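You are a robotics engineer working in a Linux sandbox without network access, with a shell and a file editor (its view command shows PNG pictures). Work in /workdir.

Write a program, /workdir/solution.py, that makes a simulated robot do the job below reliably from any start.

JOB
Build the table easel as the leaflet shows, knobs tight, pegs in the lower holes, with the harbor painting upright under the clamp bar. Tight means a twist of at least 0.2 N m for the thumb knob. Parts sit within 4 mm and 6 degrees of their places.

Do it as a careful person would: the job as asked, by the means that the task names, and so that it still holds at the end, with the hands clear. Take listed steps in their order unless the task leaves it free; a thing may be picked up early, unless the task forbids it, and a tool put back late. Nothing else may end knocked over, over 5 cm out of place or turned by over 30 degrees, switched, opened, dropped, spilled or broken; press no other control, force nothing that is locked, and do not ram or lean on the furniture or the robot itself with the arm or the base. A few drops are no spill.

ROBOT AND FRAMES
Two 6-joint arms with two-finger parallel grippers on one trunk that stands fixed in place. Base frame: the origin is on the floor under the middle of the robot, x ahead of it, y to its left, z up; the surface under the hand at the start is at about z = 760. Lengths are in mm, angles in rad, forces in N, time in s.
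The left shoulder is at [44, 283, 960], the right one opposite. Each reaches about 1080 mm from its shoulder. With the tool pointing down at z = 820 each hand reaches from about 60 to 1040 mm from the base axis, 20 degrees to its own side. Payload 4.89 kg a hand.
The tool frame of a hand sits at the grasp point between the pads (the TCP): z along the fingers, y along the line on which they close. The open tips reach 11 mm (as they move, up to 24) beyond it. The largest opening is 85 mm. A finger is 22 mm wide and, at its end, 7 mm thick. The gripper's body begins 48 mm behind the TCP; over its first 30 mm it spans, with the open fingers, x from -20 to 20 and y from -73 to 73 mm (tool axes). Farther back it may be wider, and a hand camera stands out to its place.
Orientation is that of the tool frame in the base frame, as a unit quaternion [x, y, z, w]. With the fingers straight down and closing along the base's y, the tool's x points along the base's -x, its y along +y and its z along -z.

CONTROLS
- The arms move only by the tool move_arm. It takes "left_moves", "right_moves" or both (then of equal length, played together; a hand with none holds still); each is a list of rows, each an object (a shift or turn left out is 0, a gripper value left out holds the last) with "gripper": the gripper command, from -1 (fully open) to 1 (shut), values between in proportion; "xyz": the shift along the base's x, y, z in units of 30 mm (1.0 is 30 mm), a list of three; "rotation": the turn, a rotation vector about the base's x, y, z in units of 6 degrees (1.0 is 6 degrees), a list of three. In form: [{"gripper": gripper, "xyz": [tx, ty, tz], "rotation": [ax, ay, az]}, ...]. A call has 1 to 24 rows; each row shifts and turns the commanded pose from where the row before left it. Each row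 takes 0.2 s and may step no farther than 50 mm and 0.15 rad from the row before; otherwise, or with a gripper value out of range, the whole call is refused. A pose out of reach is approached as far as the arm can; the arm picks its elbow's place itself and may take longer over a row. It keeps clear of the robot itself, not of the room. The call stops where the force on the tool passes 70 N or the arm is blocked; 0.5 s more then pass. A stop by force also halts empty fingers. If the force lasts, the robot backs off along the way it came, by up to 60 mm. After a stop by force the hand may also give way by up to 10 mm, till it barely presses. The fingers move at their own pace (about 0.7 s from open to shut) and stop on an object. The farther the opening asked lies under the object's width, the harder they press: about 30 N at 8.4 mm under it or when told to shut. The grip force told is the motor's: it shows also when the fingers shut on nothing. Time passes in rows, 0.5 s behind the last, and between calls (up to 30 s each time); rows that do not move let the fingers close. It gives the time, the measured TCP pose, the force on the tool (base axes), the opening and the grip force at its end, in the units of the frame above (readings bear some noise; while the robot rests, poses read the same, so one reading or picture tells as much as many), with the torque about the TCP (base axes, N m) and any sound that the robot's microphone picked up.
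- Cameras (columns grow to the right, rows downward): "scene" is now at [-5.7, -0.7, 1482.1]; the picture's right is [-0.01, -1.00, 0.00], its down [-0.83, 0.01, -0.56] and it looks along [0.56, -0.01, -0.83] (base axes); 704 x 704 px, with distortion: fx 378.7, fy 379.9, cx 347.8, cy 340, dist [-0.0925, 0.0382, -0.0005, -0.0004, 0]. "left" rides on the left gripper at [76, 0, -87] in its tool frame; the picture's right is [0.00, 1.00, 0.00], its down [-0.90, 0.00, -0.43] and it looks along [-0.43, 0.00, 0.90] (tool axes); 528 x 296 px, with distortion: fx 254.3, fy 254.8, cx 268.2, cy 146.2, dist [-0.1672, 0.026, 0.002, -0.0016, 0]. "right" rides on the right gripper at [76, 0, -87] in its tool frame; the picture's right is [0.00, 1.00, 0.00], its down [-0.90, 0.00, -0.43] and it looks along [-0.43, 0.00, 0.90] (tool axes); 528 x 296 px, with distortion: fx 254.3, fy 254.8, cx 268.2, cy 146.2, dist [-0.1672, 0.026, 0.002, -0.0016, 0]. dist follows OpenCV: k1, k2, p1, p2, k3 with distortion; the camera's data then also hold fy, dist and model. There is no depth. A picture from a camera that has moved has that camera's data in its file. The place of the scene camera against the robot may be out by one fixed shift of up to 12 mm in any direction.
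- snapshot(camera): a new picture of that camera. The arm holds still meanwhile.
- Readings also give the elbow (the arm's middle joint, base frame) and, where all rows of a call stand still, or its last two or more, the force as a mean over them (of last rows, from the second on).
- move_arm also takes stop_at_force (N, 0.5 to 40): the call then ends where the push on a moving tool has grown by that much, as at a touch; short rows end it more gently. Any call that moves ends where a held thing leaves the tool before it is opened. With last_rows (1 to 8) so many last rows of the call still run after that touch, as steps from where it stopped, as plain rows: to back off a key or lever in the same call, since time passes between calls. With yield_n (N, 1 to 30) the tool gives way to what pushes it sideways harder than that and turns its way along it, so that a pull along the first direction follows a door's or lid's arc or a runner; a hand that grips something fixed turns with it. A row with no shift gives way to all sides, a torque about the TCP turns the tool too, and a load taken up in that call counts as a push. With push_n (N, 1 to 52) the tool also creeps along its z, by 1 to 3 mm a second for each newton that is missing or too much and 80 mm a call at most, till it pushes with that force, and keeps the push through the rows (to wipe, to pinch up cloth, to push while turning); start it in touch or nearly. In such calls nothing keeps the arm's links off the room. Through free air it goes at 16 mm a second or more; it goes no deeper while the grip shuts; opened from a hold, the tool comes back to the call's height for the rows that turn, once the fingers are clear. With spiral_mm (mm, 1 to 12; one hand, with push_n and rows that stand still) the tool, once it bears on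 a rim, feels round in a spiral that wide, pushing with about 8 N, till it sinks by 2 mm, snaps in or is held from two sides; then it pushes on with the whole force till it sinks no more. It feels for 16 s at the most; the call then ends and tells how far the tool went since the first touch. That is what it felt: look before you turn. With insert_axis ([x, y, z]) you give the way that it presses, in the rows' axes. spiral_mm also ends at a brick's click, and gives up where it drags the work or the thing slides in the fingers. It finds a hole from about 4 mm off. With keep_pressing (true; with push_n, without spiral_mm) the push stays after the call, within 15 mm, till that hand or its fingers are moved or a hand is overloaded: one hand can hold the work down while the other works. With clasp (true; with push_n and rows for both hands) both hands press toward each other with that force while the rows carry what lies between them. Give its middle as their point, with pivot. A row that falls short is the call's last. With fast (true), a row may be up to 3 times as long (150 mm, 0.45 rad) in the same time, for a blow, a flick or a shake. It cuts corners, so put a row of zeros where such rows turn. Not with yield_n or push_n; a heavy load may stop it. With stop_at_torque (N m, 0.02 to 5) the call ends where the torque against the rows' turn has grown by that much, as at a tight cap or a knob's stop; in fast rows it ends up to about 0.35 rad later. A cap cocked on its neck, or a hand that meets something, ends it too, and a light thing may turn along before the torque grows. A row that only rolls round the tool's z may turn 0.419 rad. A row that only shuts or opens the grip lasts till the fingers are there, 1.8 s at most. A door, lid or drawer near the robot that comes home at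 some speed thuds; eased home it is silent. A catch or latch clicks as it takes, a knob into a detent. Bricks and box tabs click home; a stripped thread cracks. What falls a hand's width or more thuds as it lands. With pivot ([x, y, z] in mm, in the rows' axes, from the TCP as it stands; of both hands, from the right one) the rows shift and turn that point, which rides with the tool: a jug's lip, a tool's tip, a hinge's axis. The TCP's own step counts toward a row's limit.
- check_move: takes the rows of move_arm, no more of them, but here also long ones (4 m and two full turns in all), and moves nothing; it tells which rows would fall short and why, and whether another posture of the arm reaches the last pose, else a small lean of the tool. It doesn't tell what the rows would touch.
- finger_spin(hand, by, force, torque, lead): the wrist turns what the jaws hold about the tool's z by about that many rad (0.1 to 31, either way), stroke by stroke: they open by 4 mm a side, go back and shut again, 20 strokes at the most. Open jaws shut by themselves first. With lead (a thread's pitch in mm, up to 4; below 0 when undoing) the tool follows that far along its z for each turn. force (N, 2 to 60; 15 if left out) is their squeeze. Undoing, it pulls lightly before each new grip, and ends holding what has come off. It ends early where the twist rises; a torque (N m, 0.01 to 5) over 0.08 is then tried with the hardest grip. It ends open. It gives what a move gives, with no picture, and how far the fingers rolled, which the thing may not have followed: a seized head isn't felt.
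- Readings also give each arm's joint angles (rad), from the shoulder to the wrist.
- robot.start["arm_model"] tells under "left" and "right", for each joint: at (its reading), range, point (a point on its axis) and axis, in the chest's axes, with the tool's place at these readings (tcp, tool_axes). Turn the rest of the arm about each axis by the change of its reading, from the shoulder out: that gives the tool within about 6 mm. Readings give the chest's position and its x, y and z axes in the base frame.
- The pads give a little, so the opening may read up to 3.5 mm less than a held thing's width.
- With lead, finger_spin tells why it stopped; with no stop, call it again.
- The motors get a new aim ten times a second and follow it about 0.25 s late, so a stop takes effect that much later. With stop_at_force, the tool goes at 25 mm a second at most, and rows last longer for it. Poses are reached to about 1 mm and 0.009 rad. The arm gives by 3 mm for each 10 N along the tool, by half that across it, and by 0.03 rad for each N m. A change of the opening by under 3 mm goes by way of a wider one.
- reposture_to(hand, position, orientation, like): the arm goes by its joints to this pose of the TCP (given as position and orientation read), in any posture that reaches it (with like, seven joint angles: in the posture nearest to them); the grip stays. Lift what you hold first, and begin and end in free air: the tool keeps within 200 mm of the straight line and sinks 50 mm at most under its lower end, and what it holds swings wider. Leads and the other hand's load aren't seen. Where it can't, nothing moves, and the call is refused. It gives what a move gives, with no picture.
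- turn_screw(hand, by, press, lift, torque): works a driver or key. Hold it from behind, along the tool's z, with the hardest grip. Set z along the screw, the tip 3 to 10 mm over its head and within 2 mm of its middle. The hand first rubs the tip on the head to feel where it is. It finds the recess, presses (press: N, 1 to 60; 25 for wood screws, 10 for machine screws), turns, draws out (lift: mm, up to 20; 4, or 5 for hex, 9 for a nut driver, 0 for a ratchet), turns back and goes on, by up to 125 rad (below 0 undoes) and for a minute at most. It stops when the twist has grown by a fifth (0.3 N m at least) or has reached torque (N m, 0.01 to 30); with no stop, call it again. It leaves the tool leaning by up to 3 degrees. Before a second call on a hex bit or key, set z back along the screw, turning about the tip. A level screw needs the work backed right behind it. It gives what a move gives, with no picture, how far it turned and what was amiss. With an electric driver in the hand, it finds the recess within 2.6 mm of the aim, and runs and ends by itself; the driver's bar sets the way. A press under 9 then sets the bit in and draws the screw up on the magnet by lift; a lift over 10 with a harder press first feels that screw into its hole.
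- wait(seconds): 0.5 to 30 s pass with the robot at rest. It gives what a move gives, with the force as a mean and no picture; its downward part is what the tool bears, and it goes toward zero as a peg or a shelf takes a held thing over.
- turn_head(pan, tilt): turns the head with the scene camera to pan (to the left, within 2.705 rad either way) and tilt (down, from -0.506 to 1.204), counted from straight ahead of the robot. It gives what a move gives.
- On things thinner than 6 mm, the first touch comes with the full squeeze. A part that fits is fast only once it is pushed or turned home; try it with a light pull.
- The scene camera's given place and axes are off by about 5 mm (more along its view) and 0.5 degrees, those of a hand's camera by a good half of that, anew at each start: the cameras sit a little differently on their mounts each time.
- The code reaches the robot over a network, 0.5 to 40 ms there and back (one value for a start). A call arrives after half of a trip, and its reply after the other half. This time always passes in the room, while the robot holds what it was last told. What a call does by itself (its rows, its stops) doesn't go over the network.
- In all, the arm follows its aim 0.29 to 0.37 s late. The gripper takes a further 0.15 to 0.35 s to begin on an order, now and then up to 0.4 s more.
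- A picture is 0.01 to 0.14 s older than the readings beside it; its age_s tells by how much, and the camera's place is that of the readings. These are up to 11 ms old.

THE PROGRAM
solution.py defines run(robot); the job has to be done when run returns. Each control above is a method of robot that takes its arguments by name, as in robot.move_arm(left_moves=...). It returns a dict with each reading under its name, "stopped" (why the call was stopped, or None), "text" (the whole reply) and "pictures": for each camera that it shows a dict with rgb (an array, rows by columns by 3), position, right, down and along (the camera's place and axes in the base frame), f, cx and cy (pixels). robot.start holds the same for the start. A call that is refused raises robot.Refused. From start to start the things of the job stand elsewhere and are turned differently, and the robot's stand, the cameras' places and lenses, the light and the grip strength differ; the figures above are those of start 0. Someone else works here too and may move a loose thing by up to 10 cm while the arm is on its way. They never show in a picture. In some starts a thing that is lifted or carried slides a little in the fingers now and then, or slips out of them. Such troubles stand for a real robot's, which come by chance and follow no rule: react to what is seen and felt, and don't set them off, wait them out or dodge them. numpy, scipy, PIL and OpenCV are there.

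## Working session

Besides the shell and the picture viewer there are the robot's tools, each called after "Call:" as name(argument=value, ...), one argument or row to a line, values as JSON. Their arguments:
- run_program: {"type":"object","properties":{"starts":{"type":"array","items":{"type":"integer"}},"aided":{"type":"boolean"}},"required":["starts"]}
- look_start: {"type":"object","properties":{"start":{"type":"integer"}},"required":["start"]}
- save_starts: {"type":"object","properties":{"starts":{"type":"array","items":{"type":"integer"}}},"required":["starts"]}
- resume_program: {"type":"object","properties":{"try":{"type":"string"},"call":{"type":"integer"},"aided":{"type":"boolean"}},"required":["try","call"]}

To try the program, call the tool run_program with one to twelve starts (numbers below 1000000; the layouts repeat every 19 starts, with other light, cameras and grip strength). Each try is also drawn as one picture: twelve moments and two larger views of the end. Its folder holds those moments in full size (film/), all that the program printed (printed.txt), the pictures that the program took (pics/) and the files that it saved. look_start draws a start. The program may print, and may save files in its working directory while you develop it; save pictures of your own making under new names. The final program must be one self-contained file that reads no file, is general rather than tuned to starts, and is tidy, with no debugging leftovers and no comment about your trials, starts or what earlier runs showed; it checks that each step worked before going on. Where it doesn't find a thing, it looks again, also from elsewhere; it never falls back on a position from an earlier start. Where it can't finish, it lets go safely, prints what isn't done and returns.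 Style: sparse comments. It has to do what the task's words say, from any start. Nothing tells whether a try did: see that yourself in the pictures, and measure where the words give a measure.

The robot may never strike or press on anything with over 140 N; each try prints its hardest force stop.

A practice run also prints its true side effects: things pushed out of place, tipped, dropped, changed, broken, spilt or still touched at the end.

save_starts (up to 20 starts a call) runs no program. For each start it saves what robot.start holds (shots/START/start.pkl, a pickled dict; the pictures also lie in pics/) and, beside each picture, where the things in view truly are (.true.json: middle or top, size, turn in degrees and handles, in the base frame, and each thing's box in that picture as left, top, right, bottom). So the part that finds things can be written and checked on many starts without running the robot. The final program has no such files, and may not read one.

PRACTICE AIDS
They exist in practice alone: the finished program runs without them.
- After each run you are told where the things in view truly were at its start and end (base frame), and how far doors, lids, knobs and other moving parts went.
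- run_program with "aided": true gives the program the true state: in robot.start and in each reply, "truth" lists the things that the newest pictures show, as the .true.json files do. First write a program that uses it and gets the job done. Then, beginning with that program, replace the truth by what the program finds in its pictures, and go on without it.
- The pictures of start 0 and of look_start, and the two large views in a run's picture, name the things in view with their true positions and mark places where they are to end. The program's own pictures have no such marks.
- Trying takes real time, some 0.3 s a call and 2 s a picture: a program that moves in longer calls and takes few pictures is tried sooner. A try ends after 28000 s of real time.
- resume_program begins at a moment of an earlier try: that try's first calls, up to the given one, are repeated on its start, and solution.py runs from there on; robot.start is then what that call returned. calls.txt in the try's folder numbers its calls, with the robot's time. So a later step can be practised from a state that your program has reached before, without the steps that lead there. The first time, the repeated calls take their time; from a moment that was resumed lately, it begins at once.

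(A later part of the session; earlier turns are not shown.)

View /tmp/m.png

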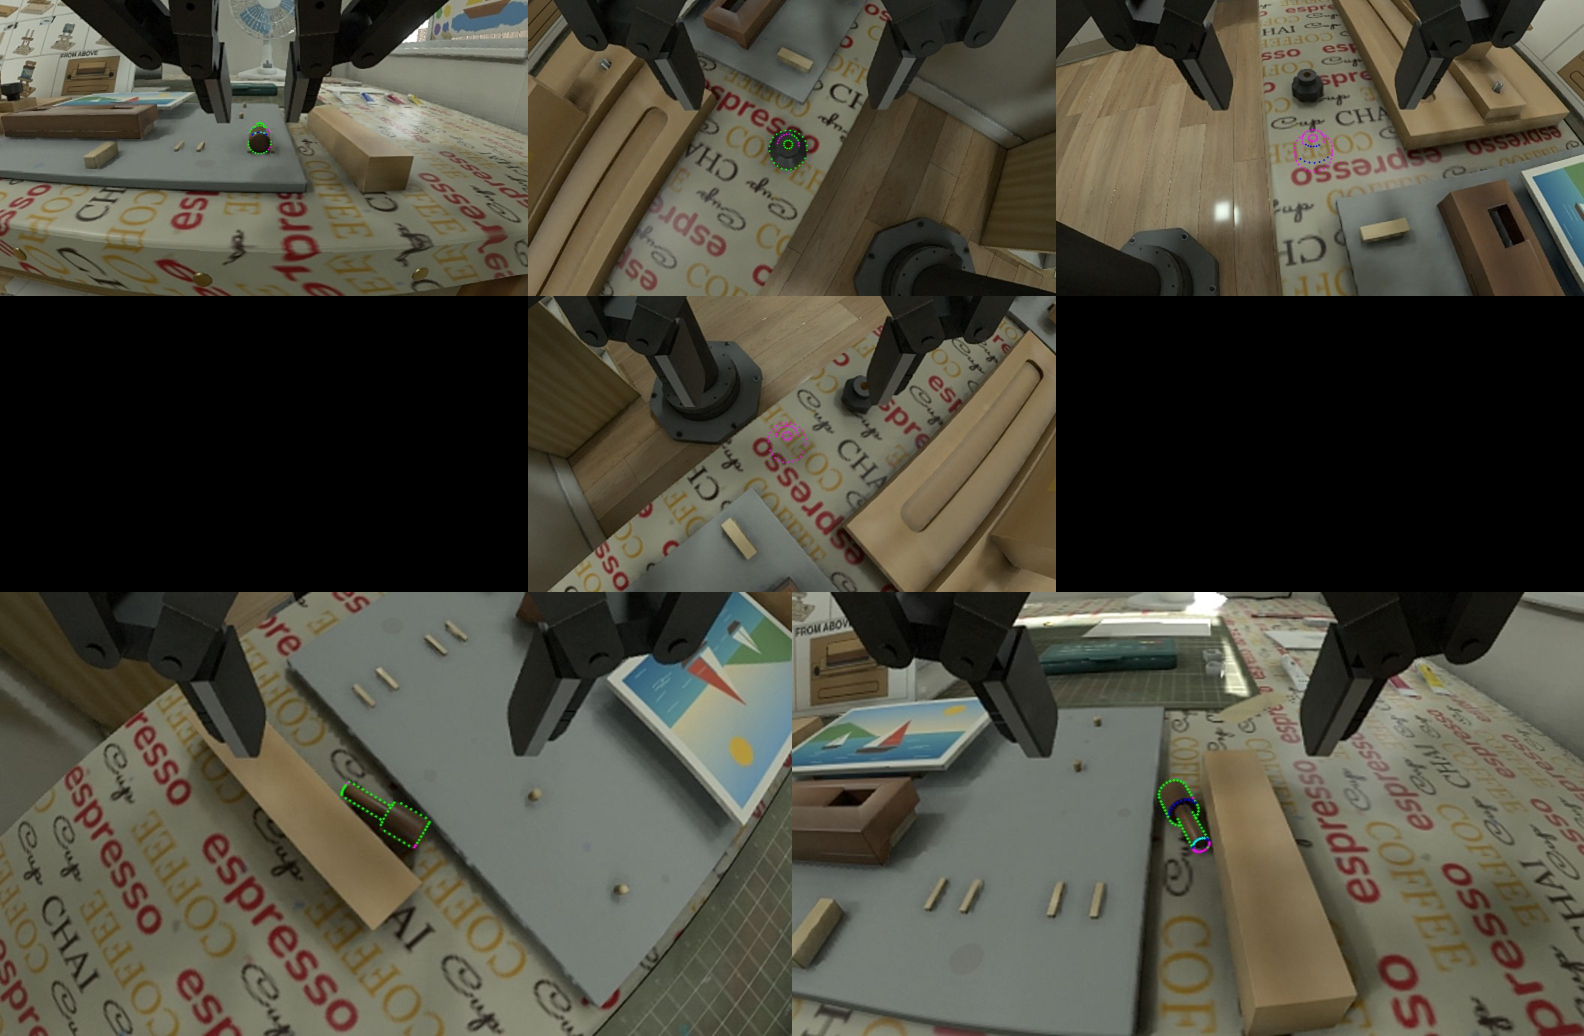

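```bash
cd /workdir && cat dev/p4_shape.py | sed -n 60,249p; cat dev/t_drops.py; cat dev/off.py
```

```text
        points = [vec(x, y, 0) for x, y in outline]
        for a, b in zip(points, points[1:] + points[:1]):
            self.edge(a, b, Z, cross(Z, unit(b - a)), kind, frame=frame, spacing=3.0 if kind == RIM else 6.0)

    def holds(self, centres, across, towards, width, depths, tilts=(0,), cost=0.0):
        """Adds grasps: depth is how far the pads pass the centre; tilts, the best first, are about the closing line."""
        for centre, toward, depth, tilt, side in itertools.product(centres, towards, depths, tilts, (1, -1)):
            z = turn(across, tilt) @ toward
            bite = (depth - 11 * abs(np.sin(np.radians(tilt)))) / np.cos(np.radians(tilt))
            T = pose(centre + z * (bite - tip_reach(width)), axes(side * across, z))
            lever = np.linalg.norm(centre - np.mean(centres, 0))
            self.grasps.append(Grasp(T, width, cost + lever / 40 + abs(tilt - tilts[0]) / 30 + (max(depths) - depth) / 3))

    def finish(self, attitudes, axis=Z, fold=1):
        """attitudes are the ways it may lie, the usual one first; it looks the same fold times about the axis."""
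        self.symmetries = [pose(rotation=turn(axis, 360 * k / fold)) for k in range(fold)]
        self.grasps.sort(key=lambda grasp: grasp.cost)
        data = np.array(self.records)
        step = 0.4 * (data[:, 6:9] - data[:, 9:12])
        merged = self.opaque.grown(0.3).contains(data[:, :3] + step) | self.opaque.grown(0.3).contains(data[:, :3] - step)
        data = data[~merged | (data[:, 15] != CORNER)]
        self.points, self.tangents, self.first, self.second = np.split(data[:, :12], 4, axis=1)
        self.widths, self.lengths, self.kinds, self.colours = data[:, 12:14], *data[:, 14:].T
        corners = self.solid.corners()
        self.low, self.high = corners.min(0), corners.max(0)
        self.middle, self.size = (self.low + self.high) / 2, (self.high - self.low).max()
        self.attitudes = attitudes
        return self


def rectangle(width, depth):
    return [(-width / 2, -depth / 2), (width / 2, -depth / 2), (width / 2, depth / 2), (-width / 2, depth / 2)]


def circle(radius, count=12):
    return [(radius * np.cos(a), radius * np.sin(a)) for a in np.arange(count) * 2 * np.pi / count]


def facing(position, normal):
    return pose(position, axes(np.roll(np.abs(normal), 2), normal))


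def rolled(rolls, headings=(0, 180), first=np.eye(3)):
    return [turn(Z, yaw) @ turn(X, roll) @ first for roll in rolls for yaw in headings]


def mortises(shape, frame, size):
    for side in (-1, 1):
        shape.opening(frame @ pose((side * POST_X, 0, 0)), rectangle(*size))


def along_x(places, y, z):
    return [vec(x, y, z) for x in places]


def make_base():
    shape = Shape("wood", 7)
    shape.block((-130, 130), (-85, 85), (-BASE_HEIGHT, 0))
    for side in (-1, 1):
        shape.rod(pose((side * STUD_X, 0, 0)), 2.9, (0, STUD_HEIGHT), caps=(1,), colour="any")
    arc = [(90 + 11.3 * np.cos(a), 11.3 * np.sin(a)) for a in np.linspace(-np.pi / 2, np.pi / 2, 7)]
    shape.opening(pose((0, -58, 0)), arc + [(-x, -y) for x, y in arc], LINE)
    shape.holds([apply(MOUTH, -12 * Z)], MOUTH[:3, 1], [-MOUTH[:3, 2]], 30, [18])
    return shape.finish(rolled([0]))


def make_rail():
    shape = Shape("wood")
    shape.block((-124, 124), (-20, 20), (0, FLANGE))
    shape.block((-66, 66), (-15, 15), (-43, 0), MOUTH)
    mortises(shape, MOUTH, (23.0, 15.0))
    for side in (-1, 1):
        shape.opening(pose((side * STUD_X, 0, FLANGE)), circle(3.4))
    shape.holds(apply(MOUTH, along_x((0, -20, 20), 0, -12)), MOUTH[:3, 1], [-MOUTH[:3, 2]], 30, [14], (0, -20, 20))
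    shape.holds(along_x((-85, 85), 0, 6), Z, [Y, -Y], 12, [6], cost=2)
    shape.holds(along_x((0, -80, 80), 0, 6), Y, [Z], 40, [6], (0, -25, 25), cost=2)
    return shape.finish(rolled([0, 20, -20, 90, -90]))


def make_post():
    shape = Shape("wood")
    shape.block((-11, 11), (-7, 7), (2.5, POST_LENGTH - 2.5), along=(2,))
    shape.block((-9.3, 9.3), (-5.3, 5.3), (0, POST_LENGTH), along=(0, 1))
    for height, side in itertools.product((PEG_HOLE, PEG_HOLE + 22), (-1, 1)):
        shape.opening(facing((0, 7 * side, height), Y * side), circle(4.15))
    places, tilts = [vec(0, 0, z) for z in range(60, 230, 20)], (-30, -15, 0, -45, 30)
    shape.holds(places, X, [Y], 22, [10, 5], tilts)
    shape.holds(places, Y, [-X], 14, [9, 4], tilts, cost=1)
    shape.holds(places[1:-1], X, [Y], 22, [2, -1.5], (-15, 0), cost=2.5)
    return shape.finish(rolled(range(0, 180, 30), first=axes(-Z, X)), Z, 2)


def make_ledge():
    shape = Shape("wood")
    shape.block((-95, 95), (-29.5, 15.5), (0, 15.5))
    shape.block((-95, 95), (-29.5, -21), (14.5, 23))
    mortises(shape, pose((0, 0, 15.5)), (23.5, 15.2))
    mortises(shape, pose(rotation=turn(X, 180)), (23.5, 15.2))
    shape.holds(along_x((0, -40, 40, -78, 78), -7, 8), Y, [-Z, Z], 45, [11, 6], (0, -20, 20, -30, 30, -40, 40))
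    shape.holds(along_x((0, -75, 75), -15, 11.5), Z, [Y], 23, [4], (0, -25, 25), cost=3)
    shape.holds(along_x((0, -75, 75), 3, 7.75), Z, [-Y], 15.5, [3], (0, -25, 25), cost=3)
    return shape.finish(rolled(range(0, 360, 30)))


def make_clamp():
    shape = Shape("walnut")
    shape.block((-72, 72), (-25.5, 15.3), (0, 14))
    shape.block((-72, 72), (-25.5, -18.5), (-6, 1))
    mortises(shape, pose((0, 0, 14)), (23.5, 15.2))
    mortises(shape, pose(rotation=turn(X, 180)), (23.5, 15.2))
    shape.holds(along_x((0, -12, 12, -55, 55), -5.1, 7), Y, [-Z, Z], 40.8, [9, 5, 2], (0, -15, 15, -35, 35))
    shape.holds(along_x((0, -55, 55), -15, 4), Z, [Y, -Y], 20, [7], (0, -25, 25), cost=3)
    shape.holds(along_x((0, -62, 62), 3, 7), Z, [-Y], 14, [3], (0, -25, 25), cost=3)
    return shape.finish(rolled(range(0, 360, 30)))


def make_top():
    shape = Shape("wood")
    shape.block((-68, 68), (-14, 14), (0, 22))
    mortises(shape, pose(rotation=turn(X, 180)), (23.0, 15.0))
    shape.holds(along_x((0, -20, 20, -45, 45), 0, 11), Y, [-Z, Z], 28, [8, 3], (0, -20, 20, -35, 35, -50, 50))
    shape.holds(along_x((0, -15, 15, -50, 50), 0, 11), Z, [Y], 22, [9], (0, -25, 25), cost=2)
    return shape.finish(rolled(range(0, 360, 30), [0]), Z, 2)


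def make_peg():
    shape, frame = Shape("walnut", proof=0.35), facing((0, 0, 0), Y)
    shape.rod(frame, 7.5, (-18, 0))
    shape.rod(frame, 3.85, (0, 24), caps=(1,))
    shape.holds([vec(0, -13, 0)], X, [-Z], 15, [5.8, 4.5, 3.2], (22, 15, 30, 38, 45))
    shape.holds([vec(0, 18, 0)], X, [-Z, -Y], 7.7, [5], cost=3)
    return shape.finish(rolled([0], first=turn(Z, 90)) + rolled([90], [0]), Y, 24)


def make_knob():
    shape = Shape("dark", filling="black", slop=1.0)
    shape.rod(np.eye(4), 13.1, (10, 21))
    shape.rod(np.eye(4), 7.1, (0, 6.5), caps=(0,))
    shape.opaque += box((-7, 7), (-7, 7), (7, 10))
    shape.opening(pose(rotation=turn(X, 180)), circle(2.9))
    shape.holds([vec(0, 0, 15)], Y, [-Z], 26, [6, 3])
    shape.holds([vec(0, 0, 15)], Y, [turn(Y, tilt) @ -Z for tilt in (30, 60, 90, 120)], 26, [5, 2], cost=4)
    shape.holds([vec(0, 0, 3)], Y, [Z], 14.6, [2.5], cost=3)
    shape.holds([vec(0, 0, -5.5)], Y, [X], 14.6, [7, 3.5], cost=3)
    attitudes = rolled([0, 180], [0]) + rolled([88, 60], range(0, 360, 45)) + rolled([25, 155], range(0, 360, 90))
    return shape.finish(attitudes, Z, 24)


def make_painting():
    shape = Shape("card", filling="paint")
    shape.block((-76, 76), (-51, 51), (0, 4))
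    shape.opening(pose((0, 0, 4)), rectangle(142, 92), BORDER)
    shape.holds(along_x((0, -8, 8), 44, 2), Z, [-Y], 4, [8])
    for side in (1, -1):
        shape.holds([vec(68 * side, 32, 2)], Z, [-side * X], 4, [8], (35 * side, 50 * side, 20 * side), cost=1)
    edges = [(X, 76), (-X, 76), (Y, 51), (-Y, 51)]
    for (out, far), along, pitch, side in itertools.product(edges, (0, -25, 25), (34, 39, 46), (1, -1)):
        edge = pose(far * out + along * np.cross(Z, out), axes(Z, -out))
        tool = pose((0, 0, SCOOP_BITE - tip_reach(4)), turn(Z, 90 - 90 * side))
        scoop = edge @ pose(rotation=turn(X, pitch)) @ shifted(tool, SCOOP_OPENING / 2 * Y)
        for side_up in (np.eye(4), FACE_DOWN):
            shape.grasps.append(Grasp(side_up @ edge @ shifted(tool, 2 * Y), 4, 1 + abs(along) / 25 + (pitch - 34) / 5,
                                      side_up @ scoop, SCOOP_OPENING - 4))
    return shape.finish(rolled([0, 180], [0]))


def make_board():
    shape = Shape("grey", 8, proof=0.3)
    shape.block((-140, 140), (-117.5, 117.5), (0, 8))
    return shape.finish(rolled([0], [0]))


def make_leaflet():
    shape = Shape("card", 10)
    slope = pose((0, 0, 6), turn(X, -27))
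    shape.block((-210, 210), (0, 1), (0, 297), slope, colour="white")
    shape.opaque += box((-200, 200), (1, 30), (0, 270), slope)
    shape.solid += box((-210, 210), (135, 195), (0, 265))
    return shape.finish([np.eye(3)])


def rests(places, top=16):
    return sum((box((x - 5, x + 5), (y - half, y + half), (8, top)) for x, y, half in places), Boxes())


BASE, RAIL, POST, LEDGE, CLAMP, TOP = make_base(), make_rail(), make_post(), make_ledge(), make_clamp(), make_top()
PEG, KNOB, PAINTING, BOARD, LEAFLET = make_peg(), make_knob(), make_painting(), make_board(), make_leaflet()
KNOB_BOARD_RESTS = (rests([(x, y, 14) for x in (-111, 16) for y in (-35, -98)] + [(97, 80, 4), (97, 20, 4)])
                    + rests([(-95, 58, 40), (-5, 58, 40)], 19))
POST_BOARD_RESTS = rests([(x, y, 14) for x in (-82, 82) for y in (-93, -39)] + [(-70, 22, 20), (70, 22, 20)])
exec(open('/workdir/dev/quick.py').read())
from scipy.optimize import minimize
def rest(c,p,xy,R,top):
    things=c.fixtures+box((380,1500),(-1000,1000),(TABLE-100,TABLE))
    things=sum((q.shape.solid.at(q.T) for q in c.known([p])),things)
    def h(a):
        RR=Rotation.from_rotvec([a[0],a[1],0]).as_matrix()@R; z=top
        for _ in range(25):
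            d=p.shape.solid.at(lying(p.shape,vec(*xy,z),RR)).distance(things,300)
            if d<0.05: break
            z-=d
        return z if d>-1 else 2000
    r=minimize(h,[0,0],method='Nelder-Mead',options=dict(initial_simplex=[[0,0],[.2,0],[0,.2]],maxfev=70,xatol=.005,fatol=.1))
    return lying(p.shape,vec(*xy,r.fun),Rotation.from_rotvec([*r.x,0]).as_matrix()@R),r.fun
def sample(n,k,rng):
    c,j=upto(n,k); p=j.part
    while True:
        s=rng.choice([0,1,rng.random()],p=[.45,.3,.25]); xy=(p.middle*(1-s)+j.at(0)[:3,3]*s)[:2]+rng.normal(0,45,2)
        R=turn(Z,rng.uniform(0,360))@turn(X,90*rng.integers(4) if p.shape not in(PAINTING,) else 180*rng.integers(2))@p.shape.attitudes[0]
        T,z=rest(c,p,xy,R,TABLE+110)
        if z<TABLE+62 and p.shape.solid.at(T).distance(LEAFLET.solid.at(c.leaflet.T))>0: p.T=T; return c,j
if __name__=='quick' and sys.argv[0].endswith('t_drops.py'):
  out=[]
  for seed in eval(sys.argv[1]):
    rng=np.random.default_rng(seed); k=[0,1,3,5,7,8,9,10,4,2,6][seed%11]; n=int(rng.choice(list(W)))
    c,j=sample(n,k,rng); p=j.part; t=time.time()
    r='direct' if plan_direct(c,p,j.path()) else 'handover' if plan_handover(c,p,j.path()) else 'relay' if plan_relay(c,p,j.path()) else 'nudge' if any(frees(c,p,NUDGE*s[2]) for s in strokes(c,p)) else 'other' if (o:=hindrance(c,p)) and plan_relay(c,o,[o.T]) else 'blind' if list(strokes(c,p)) else 'NONE'
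    takes=sum(bool(way_to_take(c,p,a,g)) for g in p.shape.grasps for a in c.arms.values()) if r=='NONE' else ''
    Rw=p.T[:3,:3]@p.shape.attitudes[0].T
    print(seed,n,p.name,r,takes,'base',apply(inv(c.base.T),p.middle).round(),'leaf',apply(inv(c.leaflet.T),p.middle).round(),'pitch %.0f upz %.2f'%(np.degrees(np.arcsin(Rw[2,0])),Rw[2,2]),'%.0fs'%(time.time()-t),flush=True)
import sys,glob,pickle,time,types
sys.path.insert(0,'/workdir/dev')
src=''.join(open(f).read() for f in sorted(glob.glob('/workdir/dev/p[0-9]_*.py')))+open('/workdir/dev/x_dev.py').read()
open('/tmp/all.py','w').write(src)
exec(compile(src,'/tmp/all.py','exec'),globals())
from fake import Fake
def load(run,call):
    global STATE
    STATE=pickle.load(open(f'/workdir/runs/{run}/state_{call:04d}.pkl','rb'))
    f=Fake(int(run.split('start')[1])%19,globals()); f.start['arm_model']=STATE['model']
    f.start.update(STATE.get('reading',{})); f.r=dict(f.start)
    c=Cell(f); restore(c); return c
DRAW[0]=False

import json,os
def picture(f):
    d=json.load(open(f[:-4]+'.json')); d['rgb']=cv2.imread(f)[:,:,::-1].copy(); return d
PARTS=[Part(n,s) for n,s in [('base',BASE),('rail',RAIL),('ledge',LEDGE),('post',POST),('post',POST),('top',TOP),('clamp',CLAMP),('painting',PAINTING),('peg',PEG),('peg',PEG),('knob',KNOB),('knob',KNOB)]]
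def load_fit(f):
    d=pickle.load(open(f,'rb')); run=os.path.dirname(f); vs=[]
    idx={g[:-5]+'.png':np.array(json.load(open(g))['position']) for g in sorted(glob.glob(run+'/pics/*.json')) if 'true' not in g}
    last=''
    for given,cam,bl,th in d['views']:
        c=Camera(); vars(c).update(cam)
        cand=[g for g in idx if np.linalg.norm(idx[g]-given[:3,3])<1e-3]
        for g in cand:
            v=View(picture(g),c,Boxes(**bl),{PARTS[i]:Boxes(**b) for i,b in th.items()}); v.file=g; v.cam=g.split('_')[-1][:-4]
            v.cands=cand
            if len(d['views'])>0 and 'sums' in d and abs(v.rgb.sum()-d['sums'][len(vs)])<1: break
        vs.append(v)
    p=PARTS[d['part']]; p.T=d['T']
    return p,vs,d['args']
def show(p,T,vs,f='/tmp/m.png',sc=2):
    ims=[]
    for v in vs:
        im=cv2.resize(np.clip(255*(v.rgb/255.)**0.8*1.15,0,255).astype(np.uint8),None,fx=sc,fy=sc,interpolation=cv2.INTER_CUBIC)
        e=edge_evidence(p,T,v,2.5)
        if e is not None:
            uv=(v.project(apply(T,e[0]))+.5)*sc-.5
            m=(e[4]*np.exp(-.5*(e[3]/np.maximum(1,.6/e[2])[:,None])**2)).max(1)
            for q,k,r in zip(uv,m,e[5]): cv2.circle(im,tuple(int(t) for t in np.round(q*16)),20,((0,255,0) if r else (0,255,255)) if k>.4 else ((255,0,255) if r else (0,0,255)),-1,cv2.LINE_AA,4)
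        ims.append(im[::-1,::-1])
    ims+=[ims[0]*0]*(len(ims)%2)
    cv2.imwrite(f,np.vstack([np.hstack(ims[i:i+2]) for i in range(0,len(ims),2)])[:,:,::-1])
_load_fit=load_fit
def load_fit(f):
    p,vs,a=_load_fit(f)
    for q,b in vs[0].things.items():
        o=q.shape.opaque
        if q is not p: q.T=pose(b.centres[0],b.rotations[0])@inv(pose(o.centres[0],o.rotations[0]))
    L=Part('leaflet',LEAFLET); L.T=pickle.load(open(sorted(glob.glob(os.path.dirname(f)+'/state_*.pkl'))[0],'rb'))['leaflet']
    for v in vs: v.things[L]=LEAFLET.opaque.at(L.T)
    return p,vs,a
```

```bash
cd /workdir && sed -n 60,171p dev/p1_geom.py; sed -n 85,126p dev/p2_kin.py; cat dev/quick.py
```

```text
def rigid(T):
    return pose(T[:3, 3], Rotation.from_matrix(T[:3, :3]).as_matrix())


def inv(T):
    return pose(-T[:3, :3].T @ T[:3, 3], T[:3, :3].T)


def apply(T, points):
    return np.asarray(points, float) @ T[:3, :3].T + T[:3, 3]


def shifted(T, shift):
    return pose(T[:3, 3] + shift, T[:3, :3])


def small(step):
    return pose(step[:3], Rotation.from_rotvec(step[3:6]).as_matrix())


def axes(y, z):
    z = unit(z)
    y = unit(y - z * (y @ z))
    return np.column_stack([np.cross(y, z), y, z])


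def heading(v):
    return np.degrees(np.arctan2(v[1], v[0]))


def gap(A, B):
    return np.linalg.norm(A[:3, 3] - B[:3, 3]), angle_of(A[:3, :3].T @ B[:3, :3])


_c, _s = np.cos(np.radians(CAMERA_PITCH)), np.sin(np.radians(CAMERA_PITCH))
MOUNT = pose(CAMERA_AT, np.column_stack([Y, [-_c, 0, -_s], [-_s, 0, _c]]))


class Boxes:
    """A set of oriented boxes, used both as solids and as things that block the view."""

    def __init__(self, centres=(), rotations=(), halves=()):
        self.centres = np.reshape(centres, (-1, 3)).astype(float)
        self.rotations = np.reshape(rotations, (-1, 3, 3)).astype(float)
        self.halves = np.reshape(halves, (-1, 3)).astype(float)

    def __len__(self):
        return len(self.centres)

    def __add__(self, other):
        return Boxes(np.vstack([self.centres, other.centres]), np.vstack([self.rotations, other.rotations]),
                     np.vstack([self.halves, other.halves]))

    def at(self, T):
        return Boxes(apply(T, self.centres), T[:3, :3] @ self.rotations, self.halves)

    def grown(self, by):
        return Boxes(self.centres, self.rotations, self.halves + by)

    def corners(self):
        signs = np.array(list(itertools.product((-1, 1), repeat=3)))
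        return (self.centres[:, None] + (signs * self.halves[:, None]) @ self.rotations.swapaxes(1, 2)).reshape(-1, 3)

    def local(self, points):
        return (points[None] - self.centres[:, None]) @ self.rotations

    def contains(self, points):
        return (np.abs(self.local(points)) < self.halves[:, None]).all(2).any(0)

    def hides(self, eye, points):
        if not len(self) or not len(points):
            return np.zeros(len(points), bool)
        start = self.local(eye[None])
        ray = self.local(points) - start
        ray[np.abs(ray) < 1e-9] = 1e-9
        a, b = (-self.halves[:, None] - start) / ray, (self.halves[:, None] - start) / ray
        enter, leave = np.minimum(a, b).max(2), np.maximum(a, b).min(2)
        return ((enter < leave) & (enter < 1) & (leave > 0)).any(0)

    def distance(self, other, far=40.0):
        """The widest gap along any separating axis for the closest pair; negative when they overlap."""
        if not len(self) or not len(other):
            return far
        outside = np.maximum(np.abs(other.local(self.centres)) - other.halves[:, None], 0)
        j, i = np.nonzero(np.linalg.norm(outside, axis=2) - np.linalg.norm(self.halves, axis=1) < far)
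        if not len(i):
            return far
        A, B = self.rotations[i].swapaxes(1, 2), other.rotations[j].swapaxes(1, 2)
        lines = np.concatenate([A, B, np.cross(A[:, :, None], B[:, None]).reshape(-1, 9, 3)], 1)
        lengths = np.linalg.norm(lines, axis=2)
        spans = np.abs(lines @ (other.centres[j] - self.centres[i])[:, :, None])
        spans -= np.abs(lines @ self.rotations[i]) @ self.halves[i][:, :, None]
        spans -= np.abs(lines @ other.rotations[j]) @ other.halves[j][:, :, None]
        gaps = np.where(lengths > 0.01, spans[:, :, 0] / np.maximum(lengths, 0.01), -np.inf)
        return min(far, gaps.max(1).min())


def box(x, y, z, frame=None):
    spans = np.array([x, y, z], float)
    result = Boxes(spans.mean(1), np.eye(3), np.abs(spans[:, 1] - spans[:, 0]) / 2)
    return result if frame is None else result.at(frame)


def beam(start, end, across, half_across, half_other):
    start, end = np.asarray(start, float), np.asarray(end, float)
    return Boxes((start + end) / 2, axes(across, end - start),
                 [half_other, half_across, np.linalg.norm(end - start) / 2])


def tube(start, end, radius):
    across = np.eye(3)[np.abs(np.subtract(end, start)).argmin()]
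    return beam(start, end, across, radius, 0.66 * radius) + beam(start, end, across, 0.66 * radius, radius)
    def solids(self):
        """The links' boxes at the starting posture, each with the index of the joint that carries it."""
        p, w = self.points, self.axes
        inward = unit(p[4] - p[3])
        elbow = p[2] + inward * ((p[1] - p[2]) @ inward)
        onward, down = unit(self.wrist - p[4]), self.tool[:3, 2]
        return [(1, tube(p[1], elbow, 60) + tube(elbow + 65 * inward, p[2] - 50 * inward, 62)),
                (2, tube(p[2], p[3], 46) + tube(p[3] - 62 * inward, p[3] + 75 * inward, 44)),
                (3, tube(p[4] - 62 * onward, p[4] + 55 * onward, 44) + tube(p[4] - 60 * inward, p[4], 42)),
                (4, tube(self.wrist - 62 * down, self.wrist + 60 * down, 43) + tube(p[4], self.wrist, 42))]


def tip_reach(width):
    return np.sqrt(57.15 ** 2 - (width / 2 - 5) ** 2) - 32.6


@functools.lru_cache(maxsize=None)
def pads(width):
    half, tip = width / 2, tip_reach(width)
    pad = box((-11, 11), (half, half + 7.5), (tip - 37, tip))
    pad += box((-11, 11), (half + 7, half + 12.5), (tip - 40, tip - 6))
    return pad + pad.at(pose(rotation=turn(Z, 180)))


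@functools.lru_cache(maxsize=None)
def linkage(width):
    half, tip = width / 2, tip_reach(width)
    knee = vec(0, np.interp(width, [0, 42, 85], [58, 62, 62]), np.interp(width, [0, 42, 85], [-63, -76, -88]))
    side = box((-19, 19), (half, half + 15), (tip - 52, tip - 37))
    side += box((-14, 14), (half + 10, half + 30), (tip - 57, tip - 43))
    side += beam((0, half + 24, tip - 50), knee, X, 14, 7) + beam((0, half + 7.5, tip - 44), (0, 13, -76), X, 20, 6)
    side += beam(knee, (0, 30, -80), X, 8, 8)
    return side + side.at(pose(rotation=turn(Z, 180))) + box((-20, 20), (-40, 40), (-100, -48))


HOUSING = (tube((0, 0, -100), (0, 0, -185), 38) + box((-56, -28), (-16, 16), (-120, -80))
           + box((-15, 15), (-13, 13), (-26, 0), MOUNT) + beam((38, 0, -122), (76, 0, -104), Y, 8, 6))


@functools.lru_cache(maxsize=None)
def hand_solid(width):
    return pads(width) + linkage(width) + HOUSING
__name__='quick'
exec(open('/workdir/dev/dry.py').read())
def upto(n,k):
    c=world(n); J=joints(c)
    for j in J[:k]:
        if j.part is c.posts[0]: turn_base(c)
        j.part.T=j.at(0); j.part.placed=True; j.owner.carried.append(j.part)
    if J[k].part is c.posts[0]: turn_base(c)
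    return c,J[k]
def turn_base(c):
    base, home = c.base, apply(c.leaflet.T, (0, -165, 0))
    rotations = [turn(Z, yaw) @ c.leaflet.T[:3, :3] for yaw in (0, -10, 10)]
    if angle_of(base.T[:3, :3].T @ rotations[0]) < 25 and np.linalg.norm(base.middle - home) < 90: return
    base.move(next(free_places(c, base, rotations, home, 8)))
def why(c,arm,tool,width,without):
    q=arm.chain.solve(tool)
    if q is None: return 'no ik'
    obs={'table':box((380, 1500), (-1000, 1000), (TABLE - 100, TABLE)),'fix':c.fixtures,'leaf':LEAFLET.solid.grown(4).at(c.leaflet.T),
      'behind':box((-900, 900), (55, 700), (0, 28)).at(c.leaflet.T),'far':box((-900, 900), (190, 700), (0, 400)).at(c.leaflet.T)}
    for i,p in enumerate(c.known(without)): obs[p.name+str(i)]=p.shape.solid.at(p.T)
    up,fo,w1,w2=arm.links(q); out=['margin %.2f'%arm.chain.margin(q),'self %.0f'%HOUSING.at(tool).distance(fo+up)]
    for n,b,lim in (('pads',pads(round(width)).at(tool),2),('link',linkage(round(width)).at(tool),6),('hous',HOUSING.at(tool),6),('fore',fo,16),('w1',w1,16),('w2',w2,16)):
        for k,o in obs.items():
            d=b.distance(o)
            if d<lim: out.append('%s-%s %.1f'%(n,k,d))
    return ' | '.join(out)
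```

```bash
cd /workdir
export OMP_NUM_THREADS=1; (timeout 500 python dev/t_drops.py "range(0,44)" > /tmp/d1.txt 2>&1 &) ; timeout 500 python dev/t_drops.py "range(44,88)" > /tmp/d2.txt 2>&1; sleep 5; cat /tmp/d1.txt /tmp/d2.txt | grep -v " direct" | cut -c1-140; cat /tmp/d1.txt /tmp/d2.txt | grep -c " direct"
```

```text
0 9 socket rail handover  base [-328.   40.   23.] leaf [-332.  -66.   41.] pitch -14 upz -0.97 6s
1 16 knob handover  base [  82. -191.   -9.] leaf [  68. -313.    7.] pitch 0 upz -1.00 19s
3 8 peg nudge  base [309. -92.   9.] leaf [ 309. -211.   25.] pitch -37 upz 0.76 45s
5 2 painting handover  base [219.  35.   5.] leaf [220. -84.  23.] pitch 4 upz 1.00 6s
6 16 clamp bar handover  base [ 222. -113.    5.] leaf [ 206. -233.   22.] pitch 4 upz -1.00 22s
7 10 top rail handover  base [518.   6.  -6.] leaf [ 516. -109.   13.] pitch 0 upz 0.00 28s
9 16 knob handover  base [179. -42.   2.] leaf [ 162. -163.   19.] pitch 0 upz -0.00 15s
12 0 knob handover  base [403. -47.   2.] leaf [ 408. -147.   19.] pitch 0 upz 0.00 9s
15 10 ledge handover  base [-322.  -36.    2.] leaf [-322. -170.   18.] pitch 3 upz -0.97 22s
16 18 painting handover  base [333.  70.   4.] leaf [334. -98.  22.] pitch 4 upz -1.00 4s
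17 5 clamp bar handover  base [196.  67.  10.] leaf [203. -92.  27.] pitch 0 upz -1.00 18s
18 9 top rail handover  base [402. -60.   2.] leaf [ 384. -236.   19.] pitch 0 upz 0.00 30s
20 9 knob handover  base [410.  56.   4.] leaf [ 404. -121.   22.] pitch -0 upz 0.03 23s
22 5 socket rail handover  base [-363.   56.   25.] leaf [-356.  -97.   42.] pitch -13 upz -0.26 5s
23 1 knob handover  base [ 27. 332.   4.] leaf [ 354. -205.   19.] pitch 27 upz -0.82 14s
26 9 ledge handover  base [-392.   35.   11.] leaf [-396.  -65.   28.] pitch 0 upz 0.00 17s
27 1 painting handover  base [219.  32.   6.] leaf [ 220. -136.   22.] pitch -1 upz -0.99 5s
28 2 clamp bar handover  base [286.  14.  20.] leaf [ 287. -105.   38.] pitch -7 upz -0.06 15s
31 18 knob handover  base [145.  39.  -7.] leaf [-132. -222.    7.] pitch 0 upz -0.00 13s
32 9 peg nudge  base [456.   9.  -5.] leaf [ 445. -173.   12.] pitch 5 upz 0.94 33s
33 9 socket rail handover  base [-81.  23.  30.] leaf [ -89. -106.   47.] pitch 8 upz -0.34 3s
37 7 ledge handover  base [-345.   68.    0.] leaf [-344. -100.   18.] pitch 0 upz -1.00 12s
38 11 painting handover  base [235. -33.  -0.] leaf [ 236. -153.   17.] pitch -2 upz 1.00 5s
39 15 clamp bar handover  base [303. -53.  25.] leaf [ 304. -222.   43.] pitch -9 upz -0.82 19s
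45 10 knob handover  base [ 55. -29.  22.] leaf [  55. -155.   39.] pitch 12 upz -0.61 20s
49 1 painting nudge  base [252.  13.   8.] leaf [ 253. -155.   25.] pitch -8 upz 0.99 10s
50 5 clamp bar handover  base [ 317. -142.   23.] leaf [ 321. -302.   39.] pitch -18 upz -0.18 34s
51 14 top rail handover  base [327. -77.   9.] leaf [ 314. -223.   22.] pitch 2 upz 0.34 34s
55 15 socket rail handover  base [ 46. 183.  23.] leaf [-176.  -93.   40.] pitch 5 upz -0.45 3s
56 13 knob handover  base [340.  87.  -1.] leaf [351. -58.  16.] pitch 0 upz -1.00 9s
59 5 ledge handover  base [-260.   19.    3.] leaf [-254. -135.   19.] pitch -3 upz -0.99 18s
60 7 painting handover  base [307.  23.   8.] leaf [ 309. -145.   26.] pitch 6 upz 0.99 6s
61 16 clamp bar nudge  base [44. 75. 21.] leaf [ 25. -48.  39.] pitch -6 upz -0.98 44s
62 16 top rail handover  base [163.  27.  11.] leaf [146. -94.  29.] pitch -3 upz -0.72 19s
64 17 knob handover  base [450. -76.   3.] leaf [ 432. -196.   23.] pitch 0 upz -0.00 19s
66 10 socket rail handover  base [-244.   24.   33.] leaf [-245. -110.   49.] pitch -9 upz 0.15 3s
67 5 knob handover  base [-169.  -18.    2.] leaf [-163. -172.   18.] pitch 0 upz 0.00 29s
70 2 ledge handover  base [-363.  -25.   19.] leaf [-362. -149.   35.] pitch 1 upz 0.08 19s
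71 15 painting handover  base [264.  54.   7.] leaf [ 265. -114.   26.] pitch -2 upz 1.00 6s
73 8 top rail handover  base [  84. -123.    5.] leaf [  86. -255.   21.] pitch 8 upz -0.20 24s
76 18 peg blind  base [-93.  30.   9.] leaf [ -92. -138.   27.] pitch 15 upz 0.96 69s
77 4 socket rail handover  base [-328.   -0.   38.] leaf [-338. -131.   55.] pitch 9 upz 0.15 3s
78 3 knob handover  base [-137.  -49.    7.] leaf [-148. -209.   22.] pitch 1 upz -0.05 11s
81 4 ledge handover  base [-291.   29.   11.] leaf [-300. -103.   28.] pitch 0 upz 0.00 12s
82 3 painting handover  base [290.  25.  10.] leaf [ 278. -132.   27.] pitch -5 upz -0.99 5s
34
```

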